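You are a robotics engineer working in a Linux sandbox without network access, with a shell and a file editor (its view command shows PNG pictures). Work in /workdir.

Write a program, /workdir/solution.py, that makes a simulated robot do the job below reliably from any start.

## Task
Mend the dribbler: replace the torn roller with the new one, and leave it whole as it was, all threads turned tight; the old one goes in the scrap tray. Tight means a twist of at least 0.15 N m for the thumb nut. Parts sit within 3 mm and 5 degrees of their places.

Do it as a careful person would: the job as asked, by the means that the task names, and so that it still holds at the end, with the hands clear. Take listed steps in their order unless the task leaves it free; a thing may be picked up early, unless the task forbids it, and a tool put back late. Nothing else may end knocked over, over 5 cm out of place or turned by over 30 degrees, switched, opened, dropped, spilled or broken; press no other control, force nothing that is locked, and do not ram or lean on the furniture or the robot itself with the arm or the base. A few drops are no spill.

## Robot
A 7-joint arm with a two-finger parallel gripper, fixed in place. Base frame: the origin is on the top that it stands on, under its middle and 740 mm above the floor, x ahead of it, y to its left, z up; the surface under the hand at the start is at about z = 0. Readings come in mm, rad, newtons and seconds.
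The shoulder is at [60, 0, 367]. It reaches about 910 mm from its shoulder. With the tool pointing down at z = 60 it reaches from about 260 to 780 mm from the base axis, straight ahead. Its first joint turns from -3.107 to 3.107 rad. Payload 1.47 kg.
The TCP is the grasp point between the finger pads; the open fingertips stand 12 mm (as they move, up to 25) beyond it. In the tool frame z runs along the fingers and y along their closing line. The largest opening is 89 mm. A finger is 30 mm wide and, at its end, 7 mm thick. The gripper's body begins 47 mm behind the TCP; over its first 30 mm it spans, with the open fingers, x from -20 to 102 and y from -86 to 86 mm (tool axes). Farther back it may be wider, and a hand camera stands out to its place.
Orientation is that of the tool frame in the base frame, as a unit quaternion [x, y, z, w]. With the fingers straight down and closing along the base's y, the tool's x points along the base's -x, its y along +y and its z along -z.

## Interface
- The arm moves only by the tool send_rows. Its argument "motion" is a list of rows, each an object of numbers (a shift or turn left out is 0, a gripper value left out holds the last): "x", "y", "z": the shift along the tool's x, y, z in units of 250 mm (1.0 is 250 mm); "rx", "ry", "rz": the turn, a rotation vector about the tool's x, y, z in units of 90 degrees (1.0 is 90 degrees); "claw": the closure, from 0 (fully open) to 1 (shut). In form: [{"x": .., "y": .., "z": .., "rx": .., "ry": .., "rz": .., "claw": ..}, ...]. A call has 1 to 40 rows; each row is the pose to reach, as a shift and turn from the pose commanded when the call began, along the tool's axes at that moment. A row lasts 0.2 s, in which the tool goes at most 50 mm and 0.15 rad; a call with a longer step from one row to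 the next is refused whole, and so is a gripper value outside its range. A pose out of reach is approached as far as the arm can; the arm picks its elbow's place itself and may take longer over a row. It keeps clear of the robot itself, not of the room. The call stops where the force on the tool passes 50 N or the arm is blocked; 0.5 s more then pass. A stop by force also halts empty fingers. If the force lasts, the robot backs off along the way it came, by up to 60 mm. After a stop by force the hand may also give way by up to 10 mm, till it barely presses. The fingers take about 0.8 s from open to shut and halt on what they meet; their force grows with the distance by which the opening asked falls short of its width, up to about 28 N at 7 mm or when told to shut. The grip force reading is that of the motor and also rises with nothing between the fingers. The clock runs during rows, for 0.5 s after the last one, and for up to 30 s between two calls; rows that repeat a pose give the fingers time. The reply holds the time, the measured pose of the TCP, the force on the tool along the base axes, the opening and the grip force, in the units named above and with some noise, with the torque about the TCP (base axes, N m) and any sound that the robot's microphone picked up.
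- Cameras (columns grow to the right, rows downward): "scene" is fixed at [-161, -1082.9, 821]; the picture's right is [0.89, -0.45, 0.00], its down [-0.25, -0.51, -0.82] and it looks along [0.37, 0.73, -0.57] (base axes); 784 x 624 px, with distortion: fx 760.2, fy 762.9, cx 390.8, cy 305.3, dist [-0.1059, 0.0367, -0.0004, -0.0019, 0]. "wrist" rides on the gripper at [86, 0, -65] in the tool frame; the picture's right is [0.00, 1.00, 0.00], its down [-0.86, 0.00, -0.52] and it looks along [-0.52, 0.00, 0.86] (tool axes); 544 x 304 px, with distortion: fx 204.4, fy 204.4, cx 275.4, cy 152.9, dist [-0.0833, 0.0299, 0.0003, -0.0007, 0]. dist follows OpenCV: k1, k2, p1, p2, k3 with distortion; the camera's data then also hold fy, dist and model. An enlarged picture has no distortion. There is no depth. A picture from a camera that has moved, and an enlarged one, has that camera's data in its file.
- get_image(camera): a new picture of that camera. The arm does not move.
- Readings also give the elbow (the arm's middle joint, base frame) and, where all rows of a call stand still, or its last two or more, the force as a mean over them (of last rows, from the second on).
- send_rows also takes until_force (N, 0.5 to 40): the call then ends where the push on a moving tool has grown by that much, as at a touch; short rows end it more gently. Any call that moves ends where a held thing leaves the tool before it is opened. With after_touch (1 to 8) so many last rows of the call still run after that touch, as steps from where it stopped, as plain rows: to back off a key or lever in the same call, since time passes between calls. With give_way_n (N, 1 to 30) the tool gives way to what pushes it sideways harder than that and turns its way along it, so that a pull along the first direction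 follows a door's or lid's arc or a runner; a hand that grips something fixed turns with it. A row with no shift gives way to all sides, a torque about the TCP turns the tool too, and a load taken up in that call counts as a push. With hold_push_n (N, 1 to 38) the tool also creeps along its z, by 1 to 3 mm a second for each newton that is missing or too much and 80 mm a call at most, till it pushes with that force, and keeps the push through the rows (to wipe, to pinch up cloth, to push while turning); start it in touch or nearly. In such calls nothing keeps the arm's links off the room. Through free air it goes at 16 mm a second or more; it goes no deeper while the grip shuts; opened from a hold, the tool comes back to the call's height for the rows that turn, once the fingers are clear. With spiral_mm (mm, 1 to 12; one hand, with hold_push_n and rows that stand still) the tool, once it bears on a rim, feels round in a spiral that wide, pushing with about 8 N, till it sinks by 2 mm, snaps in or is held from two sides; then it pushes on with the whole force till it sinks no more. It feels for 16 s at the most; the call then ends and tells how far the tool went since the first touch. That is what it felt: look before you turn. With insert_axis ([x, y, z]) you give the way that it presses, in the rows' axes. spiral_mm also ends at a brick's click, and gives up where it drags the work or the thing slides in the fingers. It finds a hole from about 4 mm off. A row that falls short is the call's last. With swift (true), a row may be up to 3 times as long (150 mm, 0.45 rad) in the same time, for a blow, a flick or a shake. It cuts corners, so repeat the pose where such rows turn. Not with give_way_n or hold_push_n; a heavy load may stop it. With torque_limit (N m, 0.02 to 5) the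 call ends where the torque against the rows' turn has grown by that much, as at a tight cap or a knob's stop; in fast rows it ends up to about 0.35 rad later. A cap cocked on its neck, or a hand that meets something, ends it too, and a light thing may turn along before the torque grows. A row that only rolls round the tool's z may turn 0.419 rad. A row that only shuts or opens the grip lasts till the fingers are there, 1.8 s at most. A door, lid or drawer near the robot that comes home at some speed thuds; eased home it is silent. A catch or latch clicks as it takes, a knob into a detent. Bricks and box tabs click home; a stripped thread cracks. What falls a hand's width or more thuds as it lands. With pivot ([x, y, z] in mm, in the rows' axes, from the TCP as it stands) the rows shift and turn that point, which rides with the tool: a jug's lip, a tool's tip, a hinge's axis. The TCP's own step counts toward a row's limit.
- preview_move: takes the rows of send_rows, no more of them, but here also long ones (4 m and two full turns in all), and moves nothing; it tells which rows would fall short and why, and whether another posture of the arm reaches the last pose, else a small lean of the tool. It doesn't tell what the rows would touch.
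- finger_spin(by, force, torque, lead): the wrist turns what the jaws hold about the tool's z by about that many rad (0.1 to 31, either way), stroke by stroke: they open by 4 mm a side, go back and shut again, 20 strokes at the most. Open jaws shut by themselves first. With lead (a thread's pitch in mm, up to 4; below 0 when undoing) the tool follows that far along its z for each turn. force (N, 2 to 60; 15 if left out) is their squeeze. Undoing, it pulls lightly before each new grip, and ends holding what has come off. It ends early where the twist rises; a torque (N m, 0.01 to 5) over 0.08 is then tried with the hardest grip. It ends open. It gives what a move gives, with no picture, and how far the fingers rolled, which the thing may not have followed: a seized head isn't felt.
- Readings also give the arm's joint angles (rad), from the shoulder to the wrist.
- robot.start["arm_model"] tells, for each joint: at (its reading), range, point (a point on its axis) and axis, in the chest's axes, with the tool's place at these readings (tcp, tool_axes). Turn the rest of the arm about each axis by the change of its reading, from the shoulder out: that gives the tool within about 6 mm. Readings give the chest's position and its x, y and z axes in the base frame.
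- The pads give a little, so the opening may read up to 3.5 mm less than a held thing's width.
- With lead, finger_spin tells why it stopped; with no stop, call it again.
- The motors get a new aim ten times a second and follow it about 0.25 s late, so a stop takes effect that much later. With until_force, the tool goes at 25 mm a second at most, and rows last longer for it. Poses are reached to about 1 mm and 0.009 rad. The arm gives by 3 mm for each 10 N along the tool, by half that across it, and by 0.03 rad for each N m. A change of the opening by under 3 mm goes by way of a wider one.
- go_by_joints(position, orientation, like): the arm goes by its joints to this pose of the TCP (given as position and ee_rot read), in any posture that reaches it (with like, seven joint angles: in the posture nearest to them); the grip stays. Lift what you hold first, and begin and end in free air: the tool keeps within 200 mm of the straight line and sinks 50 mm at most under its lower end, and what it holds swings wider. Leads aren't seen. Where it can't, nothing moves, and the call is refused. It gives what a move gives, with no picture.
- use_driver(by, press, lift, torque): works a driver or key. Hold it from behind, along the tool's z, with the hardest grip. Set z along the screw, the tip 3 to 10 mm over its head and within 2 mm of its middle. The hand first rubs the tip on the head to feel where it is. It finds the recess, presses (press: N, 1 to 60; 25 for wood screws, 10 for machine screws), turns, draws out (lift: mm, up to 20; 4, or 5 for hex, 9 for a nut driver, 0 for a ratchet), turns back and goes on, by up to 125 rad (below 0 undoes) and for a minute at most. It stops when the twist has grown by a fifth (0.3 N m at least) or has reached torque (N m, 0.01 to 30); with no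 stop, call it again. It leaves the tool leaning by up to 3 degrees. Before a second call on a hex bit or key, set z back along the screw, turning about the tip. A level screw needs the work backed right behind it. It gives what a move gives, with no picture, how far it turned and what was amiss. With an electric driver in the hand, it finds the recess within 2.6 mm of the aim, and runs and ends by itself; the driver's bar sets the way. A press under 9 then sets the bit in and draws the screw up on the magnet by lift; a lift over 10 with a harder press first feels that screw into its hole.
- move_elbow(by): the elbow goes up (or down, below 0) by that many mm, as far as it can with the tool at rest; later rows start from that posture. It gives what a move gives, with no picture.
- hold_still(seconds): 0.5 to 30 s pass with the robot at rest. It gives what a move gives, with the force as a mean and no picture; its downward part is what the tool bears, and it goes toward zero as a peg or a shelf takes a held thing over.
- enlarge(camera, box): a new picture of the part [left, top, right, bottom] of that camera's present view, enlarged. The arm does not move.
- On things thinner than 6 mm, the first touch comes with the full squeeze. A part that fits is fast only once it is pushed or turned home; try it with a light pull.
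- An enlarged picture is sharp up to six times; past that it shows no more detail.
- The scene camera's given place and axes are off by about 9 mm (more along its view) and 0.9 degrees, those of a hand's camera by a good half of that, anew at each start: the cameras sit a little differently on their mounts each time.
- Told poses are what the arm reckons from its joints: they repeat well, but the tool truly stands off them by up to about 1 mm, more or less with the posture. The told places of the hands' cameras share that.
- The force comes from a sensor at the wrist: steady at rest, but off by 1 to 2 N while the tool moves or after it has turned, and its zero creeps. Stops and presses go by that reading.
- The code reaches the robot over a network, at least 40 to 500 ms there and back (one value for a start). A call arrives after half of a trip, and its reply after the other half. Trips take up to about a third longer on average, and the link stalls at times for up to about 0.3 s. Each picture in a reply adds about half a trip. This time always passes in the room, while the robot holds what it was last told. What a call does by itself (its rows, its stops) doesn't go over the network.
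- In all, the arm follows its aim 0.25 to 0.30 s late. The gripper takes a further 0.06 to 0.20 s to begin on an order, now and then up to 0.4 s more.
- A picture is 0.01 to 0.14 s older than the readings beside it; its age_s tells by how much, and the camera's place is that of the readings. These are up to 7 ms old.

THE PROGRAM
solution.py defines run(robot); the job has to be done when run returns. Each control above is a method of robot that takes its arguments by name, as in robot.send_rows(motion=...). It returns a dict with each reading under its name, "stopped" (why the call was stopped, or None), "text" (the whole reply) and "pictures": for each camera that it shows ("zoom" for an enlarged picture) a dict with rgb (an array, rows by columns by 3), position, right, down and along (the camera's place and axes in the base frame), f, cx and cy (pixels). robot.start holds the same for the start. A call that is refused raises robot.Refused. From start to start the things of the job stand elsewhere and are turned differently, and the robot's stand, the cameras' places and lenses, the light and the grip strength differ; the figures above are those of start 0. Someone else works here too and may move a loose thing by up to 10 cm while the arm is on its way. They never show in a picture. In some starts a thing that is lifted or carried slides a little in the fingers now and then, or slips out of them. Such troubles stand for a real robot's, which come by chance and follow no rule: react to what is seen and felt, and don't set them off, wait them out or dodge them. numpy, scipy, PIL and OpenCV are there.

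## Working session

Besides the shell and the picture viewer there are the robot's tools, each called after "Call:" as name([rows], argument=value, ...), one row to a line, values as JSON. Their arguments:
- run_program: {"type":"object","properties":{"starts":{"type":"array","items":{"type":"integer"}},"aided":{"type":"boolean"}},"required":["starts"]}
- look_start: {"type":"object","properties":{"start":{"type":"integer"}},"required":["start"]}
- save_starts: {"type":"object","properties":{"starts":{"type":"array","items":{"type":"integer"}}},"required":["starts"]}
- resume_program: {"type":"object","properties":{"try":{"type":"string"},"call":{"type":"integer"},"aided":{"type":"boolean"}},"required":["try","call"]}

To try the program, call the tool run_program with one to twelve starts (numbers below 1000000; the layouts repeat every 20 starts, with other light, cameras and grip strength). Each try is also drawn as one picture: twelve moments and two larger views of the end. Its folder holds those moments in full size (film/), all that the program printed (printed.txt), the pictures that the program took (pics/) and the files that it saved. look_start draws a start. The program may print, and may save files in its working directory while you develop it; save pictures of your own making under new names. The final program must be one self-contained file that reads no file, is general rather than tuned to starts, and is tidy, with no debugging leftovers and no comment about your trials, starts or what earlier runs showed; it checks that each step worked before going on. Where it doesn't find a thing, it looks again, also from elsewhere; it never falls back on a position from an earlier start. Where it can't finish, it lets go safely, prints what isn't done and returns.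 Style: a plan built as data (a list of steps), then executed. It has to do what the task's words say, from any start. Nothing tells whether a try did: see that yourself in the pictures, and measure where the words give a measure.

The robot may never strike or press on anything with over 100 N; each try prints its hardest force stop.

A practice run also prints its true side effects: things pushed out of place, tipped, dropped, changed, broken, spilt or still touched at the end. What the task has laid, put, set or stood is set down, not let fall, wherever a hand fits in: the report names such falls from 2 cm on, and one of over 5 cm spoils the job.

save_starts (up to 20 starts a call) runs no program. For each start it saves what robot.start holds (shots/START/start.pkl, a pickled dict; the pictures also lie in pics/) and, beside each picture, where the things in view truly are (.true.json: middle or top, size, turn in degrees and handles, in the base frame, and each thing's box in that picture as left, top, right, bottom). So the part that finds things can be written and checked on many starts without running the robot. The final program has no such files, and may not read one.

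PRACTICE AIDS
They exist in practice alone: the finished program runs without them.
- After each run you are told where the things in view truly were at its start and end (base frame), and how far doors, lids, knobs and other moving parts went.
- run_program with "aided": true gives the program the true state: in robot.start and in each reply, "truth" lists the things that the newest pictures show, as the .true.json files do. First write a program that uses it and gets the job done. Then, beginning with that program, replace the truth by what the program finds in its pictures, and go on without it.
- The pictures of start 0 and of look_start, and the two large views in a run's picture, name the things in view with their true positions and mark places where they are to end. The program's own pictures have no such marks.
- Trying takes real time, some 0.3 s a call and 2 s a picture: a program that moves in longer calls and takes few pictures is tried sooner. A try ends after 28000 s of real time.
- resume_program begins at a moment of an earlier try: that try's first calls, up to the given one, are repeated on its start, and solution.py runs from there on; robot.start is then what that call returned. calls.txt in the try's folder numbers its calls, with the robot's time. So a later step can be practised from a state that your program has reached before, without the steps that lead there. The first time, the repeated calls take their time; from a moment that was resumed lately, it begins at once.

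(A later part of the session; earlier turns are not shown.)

```bash
cd /workdir; cat gather.py; ls runs; ls runs/012_start0 | head -100
```

```text
import pickle
class Log:
    def __init__(s,robot): s.robot=robot; s.start=robot.start; s.Refused=robot.Refused; s.f=open('log.jsonl','w'); s.n=0; s.tag=''; s.last=robot.start; s.T={}; s.up(robot.start)
    def up(s,r):
        for t in r.get('truth',[]):
            if t['name']=='scrap tray' and 'top' in t: t=dict(t,centre=t['top'])
            s.T[t['name']]=t
    def __getattr__(s,name):
        def f(**k):
            r=getattr(s.robot,name)(**k); s.n+=1; s.up(r)
            if 'position' in r: s.last=r
            pic=None
            for c,p in r.get('pictures',{}).items():
                pic=f'p{s.n:03d}_{s.tag}.npz'
                import cv2
                cv2.imwrite(pic[:-4]+'.png',p['rgb'][:,:,::-1])
                json.dump(dict(cam={a:(b.tolist() if hasattr(b,'tolist') else b) for a,b in p.items() if a!='rgb'},camera=k.get('camera'),truth=r.get('truth'),pos=s.last['position'],q=s.last['ee_rot'],w=s.last['grip_width']),open(pic[:-4]+'.json','w'))
            s.f.write(json.dumps(dict(n=s.n,call=name,tag=s.tag,pic=pic,**{a:r.get(a) for a in ('time','position','ee_rot','grip_width','gripper_force','contact_force','stopped','truth')},heard=[l for l in r['text'].split('\n') if 'heard' in l]))+'\n'); s.f.flush()
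            return r
        return f
def run(robot):
    try: run2(Log(robot))
    finally: print('\n'*3000)
def run2(L):
    a=A(L); T=L.T
    c0=L.start['pictures']['wrist']; p0,R0=a.pose(); ct=R0.T@(c0['position']-p0); Rc=R0.T@np.array([c0['right'],c0['down'],c0['along']]).T
    def look(tag,P,rad):
        L.tag=tag; p,R=a.pose(); d=Rc.T@(R.T@(np.array(P)-p)-ct); x=d[:2]/d[2]; k=1+c0['dist'][0]*(x@x)+c0['dist'][1]*(x@x)**2
        uv=np.array([c0['cx'],c0['cy']])+c0['f']*x*k; h=max(26,c0['f']*rad/d[2]); w=h*1.77
        return L.enlarge(camera='wrist',box=[int(max(0,uv[0]-w)),int(max(0,uv[1]-h)),int(min(544,uv[0]+w)),int(min(304,uv[1]+h))])
    def pic(tag,cam): L.tag=tag; L.get_image(camera=cam)
    def inhand(tag,rad=30,x=0,z=17): p,R=a.pose(); look(tag,p+R@[x,0,z],rad)
    xy=lambda nm:np.array(T[nm]['centre'])*[1,1,0]
    th=np.radians(T['drive gear']['yaw']);u=np.array([np.cos(th),np.sin(th),0]);v=np.array([-u[1],u[0],0])
    m=(xy('drive gear')+xy('thumb nut')+xy('side plate'))/3; g=m-24*u; n=m+24*u
    az=np.arctan2(m[1],m[0]-60); sg=1 if np.cos(th-az)>0 else -1
    yaw=th if sg>0 else th+np.pi; R=Rdown(yaw); X=sg*u
    a.go(p0*[1,1,0]+400*Z)
    a.joints(m-50*v+400*Z,R); pic('over','wrist'); pic('over','scene')
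    a.go(m+230*Z,w=36); look('cal',m+108*Z,50)
    for dy in (-1.6,0,1.6):
        Rk=Rdown(az+dy); a.go(m-20*Rk[:,0]+160*Z,Rk); look('cal',m+108*Z,42)
    a.go(n+160*Z); a.roll(2.3-a.last['joint angles'][6])
    z=125.5; L.tag='unscrew'
    a.go(n+z*Z,step=15)
    for k in range(14):
        z0=a.go(n+z*Z,w=0)['position'][2]; a.go(n+(z+1)*Z); a.roll(-4.6); z+=0.6
        r=a.go(n+(z+3)*Z)
        if r['position'][2]>z+1.8: break
        a.go(n+z*Z,w=34); a.roll(4.6)
    class Lost(Exception): pass
    def held(w):
        if abs(a.last['grip_width']-w)>4 or (a.last['stopped'] and 'left' in a.last['stopped']):
            print('LOST',short(a.last)); a.call('hold_still',seconds=2); pic('lost','scene'); pic('lost','wrist'); raise Lost
    spots=[]
    def spot():
        best=None
        obs=[(xy('new roller'),85)]+[(s_,70) for s_ in spots]
        if 'scrap tray' in T: obs.append((xy('scrap tray'),135))
        for du in range(-60,161,10):
            for dv in range(-110,-260,-10):
                P=g+du*u+dv*v; r=np.hypot(P[0]-60,P[1])
                if r<290 or r>620 or any(np.linalg.norm(P-o)<d for o,d in obs): continue
                c=np.linalg.norm(P-m)
                if best is None or c<best[0]: best=(c,P)
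        spots.append(best[1]); return best[1]
    def park(nm,w,zb,wopen,x=0):
        L.tag='park'; P=spot(); a.go(P+150*Z,R); held(w); inhand('hand_'+nm,x=x,rad=30+abs(x)*2); a.go(P+(zb+14)*Z); held(w)
        a.go(P+(zb-6)*Z,step=4,until_force=4); held(w); a.go(a.cmd[0],w=wopen); a.go(P+150*Z)
    def find(nm,top,rad,Rk=None):
        Rk=R if Rk is None else Rk
        for k in range(3):
            P=xy(nm); a.go(P-65*Rk[:,0]+max(150,top+80)*Z,Rk); look('top_'+nm[:4],P+top*Z,rad)
            if np.linalg.norm(P-xy(nm))<2: break
            print('MOVED',nm,P,xy(nm))
        return P
    a.go(n+150*Z,step=10); held(24); a.roll(-a.last['joint angles'][6]); held(24); park('nut',24,29.5,40)
    G=g+18*u; L.tag='plate'
    a.go(m-65*X+170*Z,R); look('top_nonut',m+100*Z,42)
    a.go(G+150*Z,R); a.go(G+115*Z,step=15); a.go(G+115*Z,w=0); inhand('grip_plate',42,6*sg); a.go(G+150*Z,step=8); held(25); park('plate',25,25,40,6*sg)
    a.go(g+150*Z,w=52); look('top_noplate',g+90*Z,30); a.go(g+101.5*Z,step=15); a.go(g+101.5*Z,w=0); inhand('grip_gear'); a.go(g+150*Z,step=8); held(37); park('gear',37,25,52)
    a.go(g+150*Z,w=36); look('top_nogear',g+85*Z,30); a.go(g+80*Z,step=15); a.go(g+80*Z,w=0); inhand('grip_torn',40,0,28); a.go(g+180*Z,step=12); held(20); inhand('hand_torn',40,0,28)
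    pic('tray','scene'); Pt=xy('scrap tray'); d=Pt-[60,0,0]; r=np.linalg.norm(d); Pt=Pt+d/r*np.clip(240-r,0,28); Rt=Rdown(np.arctan2(d[1],d[0]))
    a.go(Pt+180*Z,Rt); held(20); pic('tray','wrist'); print('TRAY',Pt,xy('scrap tray'))
    a.go(Pt+80*Z); held(20); a.go(Pt+55*Z,step=4,until_force=4); a.go(a.cmd[0],w=36); a.go(Pt+180*Z); pic('trayed','wrist')
    a.go(m-65*X+180*Z,R); look('top_bare',m+100*Z,42); pic('bare','scene')
    P=xy('new roller'); rel=P-m; Rr=R
    if abs(rel@v)<70 and rel@X<0: Rr=Rdown(th-np.pi/2)
    if np.hypot(P[0]-60,P[1])>700: print('FAR'); return
    P=find('new roller',56,32,Rr); a.go(P+150*Z); a.go(P+95*Z); look('near_new',P+40*Z,40); a.go(P+59*Z,step=15); a.go(P+59*Z,w=0); held(20); inhand('grip_new',40,0,28)
    a.go(P+180*Z); held(20); a.go(g+180*Z,R); held(20); inhand('hand_new',40,0,28)
    def fit(P,z0,z1,w,wopen,f=8):
        L.tag='fit'; a.go(P+z0*Z); held(w); r=a.go(P+(z1-4)*Z,step=4,until_force=f); held(w)
        if r['position'][2]>z1+4:
            a.go(a.cmd[0],hold=2,hold_push_n=8,spiral_mm=4); r=a.go(a.cmd[0]*[1,1,0]+(z1-4)*Z,step=4,until_force=f)
            if r['position'][2]>z1+6: print('NOT IN'); pic('lost','scene'); raise Lost
        if wopen: a.go(a.cmd[0],w=wopen); a.go(P+150*Z)
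    fit(g,168,80,20,36); look('done_new',g+70*Z,35)
    P=find('drive gear',10,32); a.go(P+100*Z,w=52); a.go(P+25.5*Z,step=20); a.go(P+25.5*Z,w=0); held(37); inhand('grip_gear'); a.go(P+150*Z); held(37); a.go(g+150*Z); inhand('hand_gear')
    fit(g,135,102.5,37,52); look('done_gear',g+85*Z,32)
    P=find('side plate',10,50); yp=np.radians(T['side plate']['yaw']); up=np.array([np.cos(yp),np.sin(yp),0]); P=P-6*up; Rp=Rdown(yaw+yp-th)
    a.go(P+100*Z,Rp,w=40); a.go(P+26*Z,step=20); a.go(P+26*Z,w=0); held(25); inhand('grip_plate',42,6*sg); a.go(P+150*Z); held(25); a.go(G+150*Z,R); inhand('hand_plate',42,6*sg)
    fit(G,137,117,25,40); look('done_plate',m+100*Z,42)
    P=find('thumb nut',16,26); a.go(P+100*Z,w=40); a.go(P+29.5*Z,step=20); a.go(P+29.5*Z,w=0); held(24); inhand('grip_nut'); a.go(P+150*Z); held(24); a.go(n+150*Z); a.roll(-2.2-a.last['joint angles'][6]); inhand('hand_nut')
    fit(n,142,131,24,0,5); L.tag='screw'
    for k in range(14):
        p=a.pose()[0]; a.go(n*[1,1,0]+(p[2]-(1.5 if k==0 else 0.8))*Z); r=a.roll(4.4,torque_limit=0.1)
        if r['stopped']: break
        a.go(n*[1,1,0]+a.pose()[0][2]*Z,w=34); a.roll(-2.2-a.last['joint angles'][6]); a.go(a.cmd[0],w=0)
    a.go(a.pose()[0],w=34); a.roll(-a.last['joint angles'][6]); a.call('finger_spin',by=3,lead=0.8,force=25,torque=0.24)
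    a.go(a.cmd[0]+40*Z); a.go(m-65*X+180*Z,R); look('done_nut',m+105*Z,42)
002_start1
003_start1
004_start1
005_start1
006_start1
007_start1
007_start3
007_start9
008_start3
009_start3
010_start3
011_start3
012_start0
012_start10
012_start14
012_start15
012_start16
012_start18
012_start19
012_start2
012_start21
012_start4
012_start5
012_start7
calls.txt
film
film.png
log.jsonl
p003_over.json
p003_over.png
p004_over.json
p004_over.png
p006_cal.json
p006_cal.png
p008_cal.json
p008_cal.png
p010_cal.json
p010_cal.png
p012_cal.json
p012_cal.png
p071_hand_nut.json
p071_hand_nut.png
p077_top_nonut.json
p077_top_nonut.png
p081_grip_plate.json
p081_grip_plate.png
p084_hand_plate.json
p084_hand_plate.png
p090_top_noplate.json
p090_top_noplate.png
p093_grip_gear.json
p093_grip_gear.png
p096_hand_gear.json
p096_hand_gear.png
p102_top_nogear.json
p102_top_nogear.png
p105_grip_torn.json
p105_grip_torn.png
p107_hand_torn.json
p107_hand_torn.png
p108_tray.json
p108_tray.png
p110_tray.json
p110_tray.png
p115_trayed.json
p115_trayed.png
p117_top_bare.json
p117_top_bare.png
p118_bare.json
p118_bare.png
p120_top_new .json
p120_top_new .png
p123_near_new.json
p123_near_new.png
p126_grip_new.json
p126_grip_new.png
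p129_hand_new.json
p129_hand_new.png
p134_done_new.json
p134_done_new.png
p136_top_driv.json
p136_top_driv.png
p140_grip_gear.json
p140_grip_gear.png
p143_hand_gear.json
p143_hand_gear.png
p148_done_gear.json
p148_done_gear.png
p150_top_side.json
p150_top_side.png
p154_grip_plate.json
p154_grip_plate.png
p157_hand_plate.json
p157_hand_plate.png
p162_done_plate.json
p162_done_plate.png
p164_top_thum.json
p164_top_thum.png
p168_grip_nut.json
p168_grip_nut.png
p172_hand_nut.json
p172_hand_nut.png
p222_done_nut.json
p222_done_nut.png
pics
printed.txt
solution.py
```

```bash
cd /workdir; cat mont.py; python3 mont.py /tmp/m1.png 4 480 runs/012_start*/p003_over.png; ls start0/pics; cat runs/012_start0/p003_over.json | head -c 3000
```

```text
import sys,numpy as np
from PIL import Image
def mont(files,out,cols=2,w=None):
    ims=[Image.open(f).convert('RGB') for f in files]
    if w: ims=[i.resize((w,int(i.height*w/i.width)),Image.LANCZOS) for i in ims]
    W=max(i.width for i in ims);H=max(i.height for i in ims)
    rows=(len(ims)+cols-1)//cols
    M=Image.new('RGB',(W*cols,H*rows))
    for k,i in enumerate(ims): M.paste(i,((k%cols)*W,(k//cols)*H))
    M.save(out)
if __name__=='__main__':
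    mont(sys.argv[4:],sys.argv[1],int(sys.argv[2]),int(sys.argv[3]) or None)
000_scene.json
000_scene.png
000_wrist.json
000_wrist.png
{"cam": {"position": [220.2, -382.9, 464.6], "right": [-1.0, -0.0022, -0.0], "down": [-0.0019, 0.8587, 0.5125], "along": [-0.0012, 0.5125, -0.8587], "f": 204.4, "cx": 275.4, "cy": 152.9, "fy": 204.4, "dist": [-0.0833, 0.0299, 0.0003, -0.0007, 0.0], "model": "radial", "age_s": 0.018}, "camera": "wrist", "truth": [{"name": "new roller", "centre": [286.0, -412.0, 28.0], "size": [20.0, 20.0, 56.0], "yaw": -154.0, "tilt": 0, "foot_top_z": [0.0, 56.0]}, {"name": "drive gear", "centre": [270.0, -275.0, 84.0], "size": [37.0, 37.0, 13.0], "yaw": -90.0, "tilt": 0, "foot_top_z": [77.0, 90.0]}, {"name": "side plate", "centre": [270.0, -299.0, 98.0], "size": [73.0, 25.0, 15.0], "yaw": -90.0, "tilt": 0, "foot_top_z": [91.0, 106.0]}, {"name": "thumb nut", "centre": [270.0, -323.0, 104.0], "size": [24.0, 24.0, 16.0], "yaw": -90.0, "tilt": 0, "foot_top_z": [96.0, 112.0]}, {"name": "torn roller", "centre": [270.0, -275.0, 49.0], "size": [20.0, 20.0, 56.0], "yaw": -90.0, "tilt": 0, "foot_top_z": [21.0, 77.0]}, {"name": "scrap tray", "top": [276.0, -35.0, 4.0], "size": [124.0, 104.0], "yaw": -102.0}, {"name": "leaflet", "centre": [505.0, -308.0, 133.0], "size": [420.0, 193.0, 265.0], "yaw": -92.0, "tilt": 0, "foot_top_z": [0.0, 265.0]}], "pos": [220.4, -298.4, 399.5], "q": [0.708, -0.707, 0.001, 0.001], "w": 88.7}
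```

View /workdir/start0/pics/000_scene.png

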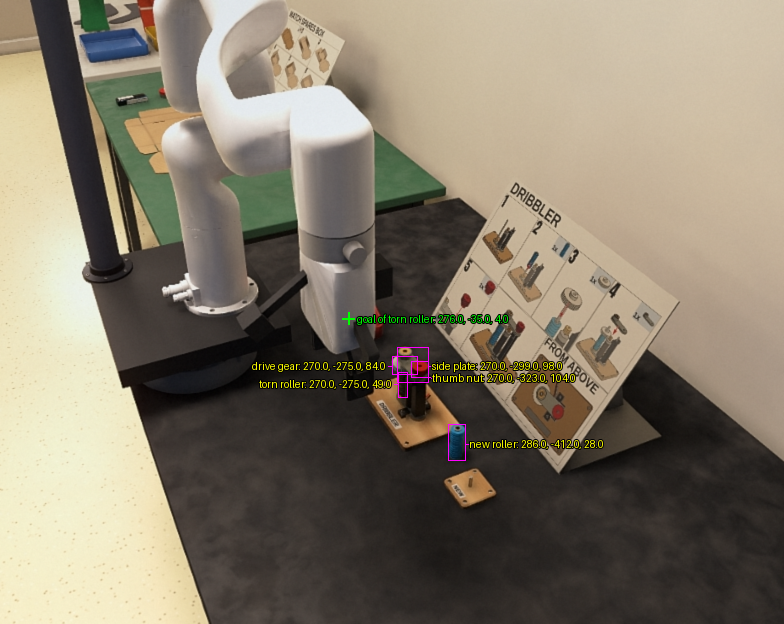

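View /tmp/m1.png

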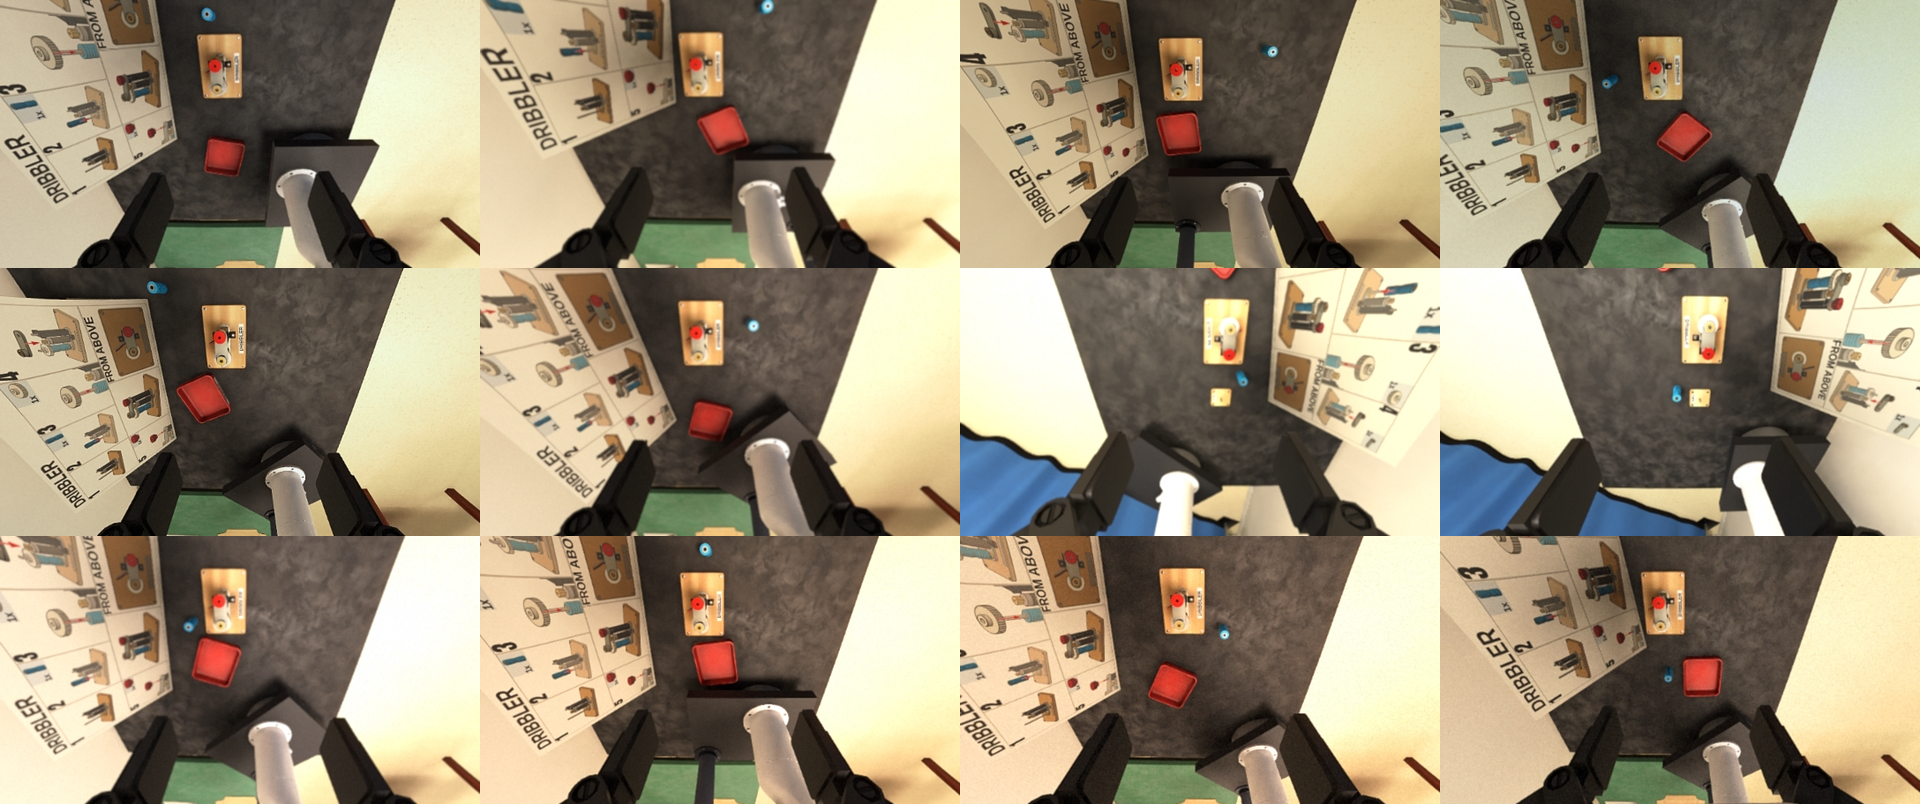

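```bash
cd /workdir; python3 - <<'E'
import pickle,json,numpy as np,glob
for s in range(20):
    st=pickle.load(open(f'shots/{s}/start.pkl','rb'))
    T={}
    for f in glob.glob(f'shots/{s}/**/*.true.json',recursive=True):
        j=json.load(open(f))
        j=j if isinstance(j,list) else j.get('things',j)
        for t in j: T[t['name']]=t
    g=lambda n:(T[n].get('centre') or T[n].get('top'))[:2] if n in T else None
    print(s,'tcp',np.round(st['position']).astype(int).tolist(),'gear',g('drive gear'),T['drive gear']['yaw'],'new',g('new roller'),'tray',g('scrap tray'),'leaf',g('leaflet'),'cam',np.round(st['pictures']['scene']['position']).astype(int).tolist())
E
```

```text
0 tcp [86, -468, 288] gear [270.0, -275.0] -90.0 new [286.0, -412.0] tray [276.0, -35.0] leaf None cam [-161, -1083, 821]
1 tcp [459, -63, 374] gear [385.0, -145.0] -45.0 new [430.0, -73.0] tray [313.0, -30.0] leaf [550.0, 50.0] cam [412, -564, 799]
2 tcp [-105, -520, 324] gear [230.0, -425.0] 90.0 new [294.0, -248.0] tray [304.0, -597.0] leaf [-36.0, -467.0] cam [504, 107, 768]
3 tcp [476, 56, 361] gear [421.0, -39.0] -45.0 new [422.0, -195.0] tray [291.0, 121.0] leaf [586.0, 158.0] cam [376, -504, 858]
4 tcp [449, 37, 372] gear [325.0, 170.0] 0.0 new [468.0, 157.0] tray [196.0, 141.0] leaf None cam [1011, -396, 873]
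5 tcp [340, -405, 334] gear [527.0, -145.0] -45.0 new [431.0, -187.0] tray [409.0, 35.0] leaf None cam [596, -733, 701]
6 tcp [241, -348, 288] gear [491.0, -109.0] -45.0 new [539.0, -274.0] tray [349.0, 39.0] leaf None cam [664, -904, 1025]
7 tcp [295, -243, 387] gear [492.0, -180.0] -45.0 new [371.0, -68.0] tray [289.0, -126.0] leaf None cam [554, -797, 816]
8 tcp [319, -173, 319] gear [170.0, -325.0] -90.0 new [194.0, -470.0] tray [176.0, -166.0] leaf [451.0, -329.0] cam [-422, -889, 920]
9 tcp [259, -282, 321] gear [527.0, -145.0] -45.0 new [739.0, -339.0] tray [315.0, -52.0] leaf None cam [703, -841, 674]
10 tcp [389, -328, 391] gear [220.0, -325.0] -90.0 new [82.0, -473.0] tray [167.0, -173.0] leaf [381.0, -471.0] cam [-203, -720, 822]
11 tcp [220, -303, 360] gear [492.0, -180.0] -45.0 new [550.0, -344.0] tray [339.0, -146.0] leaf None cam [482, -669, 866]
12 tcp [467, -163, 358] gear [421.0, -251.0] -45.0 new [515.0, -347.0] tray [218.0, -231.0] leaf [636.0, -185.0] cam [486, -830, 859]
13 tcp [426, -180, 342] gear [491.0, -109.0] -45.0 new [611.0, -77.0] tray [364.0, -55.0] leaf [693.0, 75.0] cam [504, -1062, 819]
14 tcp [415, 3, 367] gear [375.0, 170.0] 0.0 new [452.0, -31.0] tray [227.0, 184.0] leaf None cam [848, -435, 628]
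15 tcp [339, -249, 300] gear [456.0, -145.0] -45.0 new [547.0, -60.0] tray [302.0, -70.0] leaf None cam [371, -748, 674]
16 tcp [433, 83, 382] gear [456.0, -145.0] -45.0 new [648.0, -145.0] tray [404.0, 1.0] leaf [587.0, 115.0] cam [594, -895, 1008]
17 tcp [221, -288, 390] gear [456.0, -74.0] -45.0 new [320.0, -121.0] tray [343.0, 71.0] leaf None cam [594, -583, 766]
18 tcp [356, -313, 386] gear [385.0, -74.0] -45.0 new [341.0, -194.0] tray [216.0, 81.0] leaf None cam [611, -828, 1018]
19 tcp [410, -25, 327] gear [491.0, 251.0] -135.0 new [432.0, 123.0] tray [602.0, 379.0] leaf [645.0, 105.0] cam [-127, 59, 679]
```

```bash
cd /workdir; python3 mont.py /tmp/m2.png 4 480 runs/012_start*/p006_cal.png; python3 mont.py /tmp/m3.png 4 480 runs/012_start*/p*_top_nonut.png
```

```text
(no output)
```

View /tmp/m2.png

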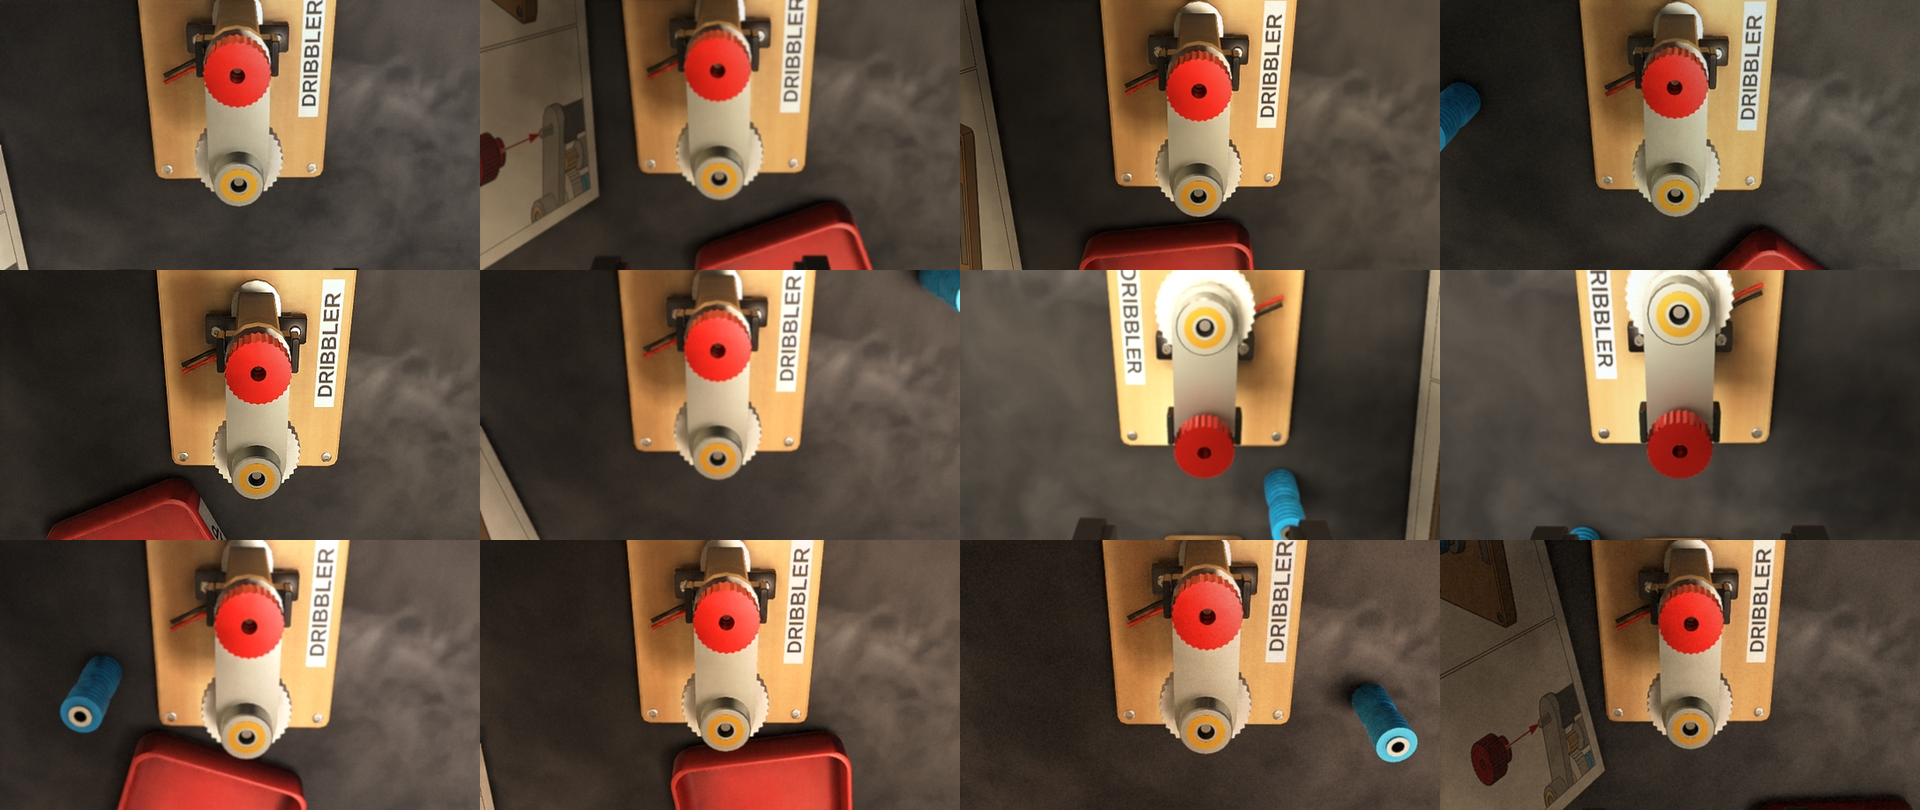

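View /tmp/m3.png

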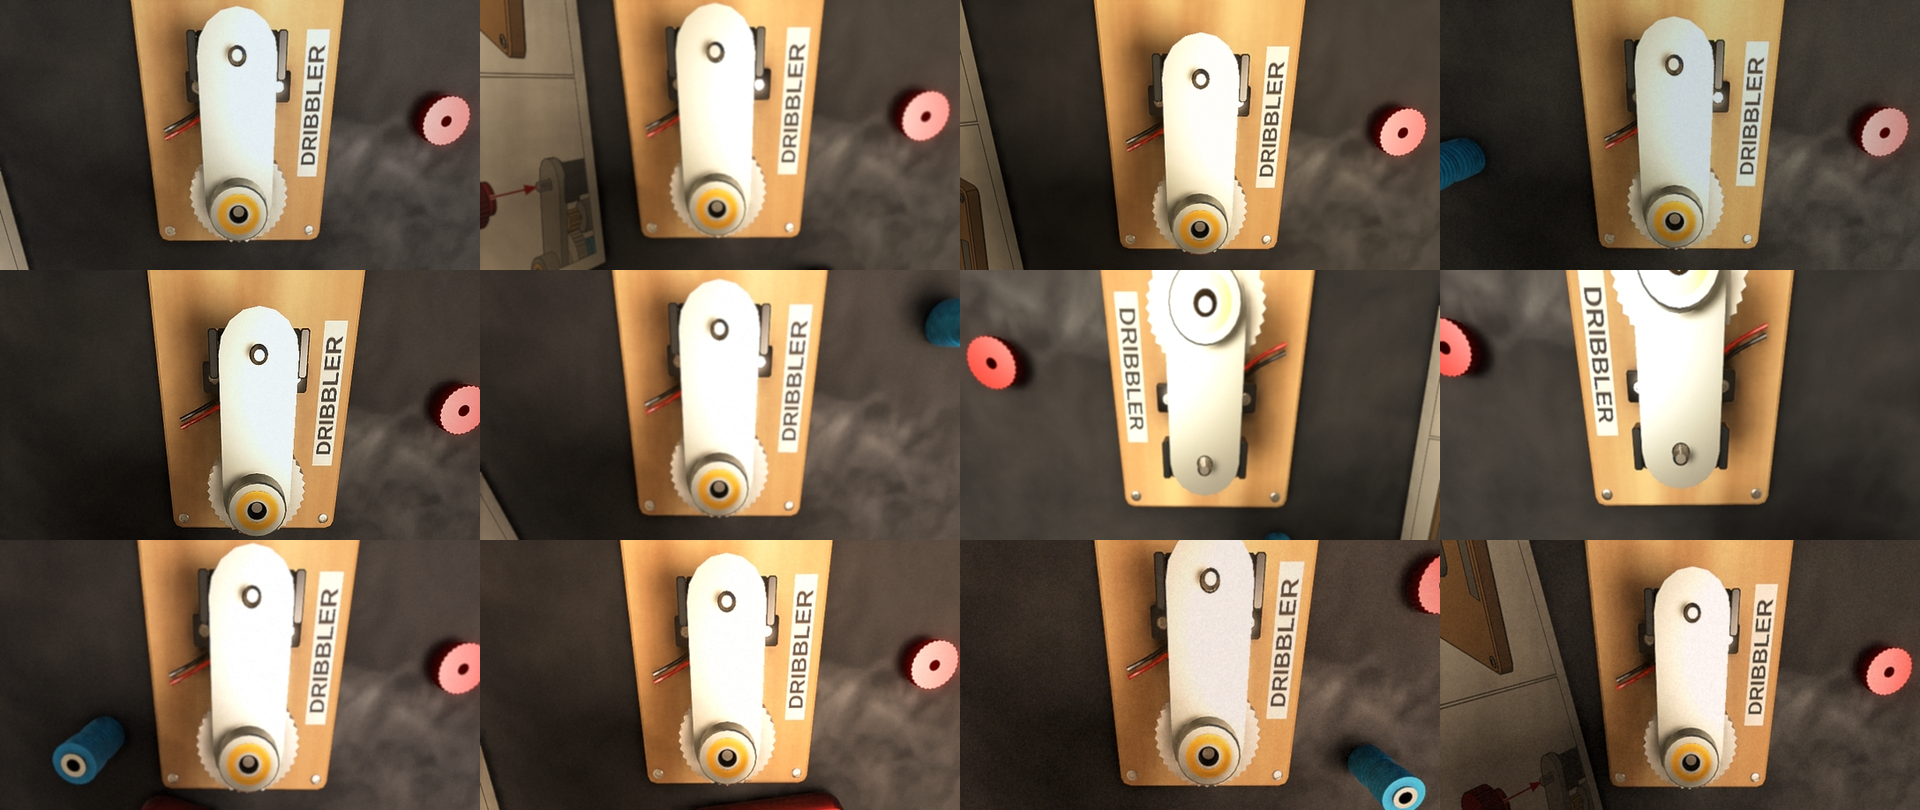

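```bash
cd /workdir; L=""; for s in 0 2 19 7 15 16; do for t in "top_new " top_driv top_side top_thum; do f=$(ls runs/012_start$s/p*_"$t".png | tail -1); cp "$f" "/tmp/x_${s}_${t// /}.png"; L="$L /tmp/x_${s}_${t// /}.png"; done; done; python3 mont.py /tmp/m2.png 4 400 $L
L=""; for s in 0 2 19 7 15; do for t in hand_new hand_gear hand_plate hand_nut; do f=$(ls runs/012_start$s/p*_"$t".png | tail -1); L="$L $f"; done; done; python3 mont.py /tmp/m3.png 4 400 $L
```

```text
(no output)
```

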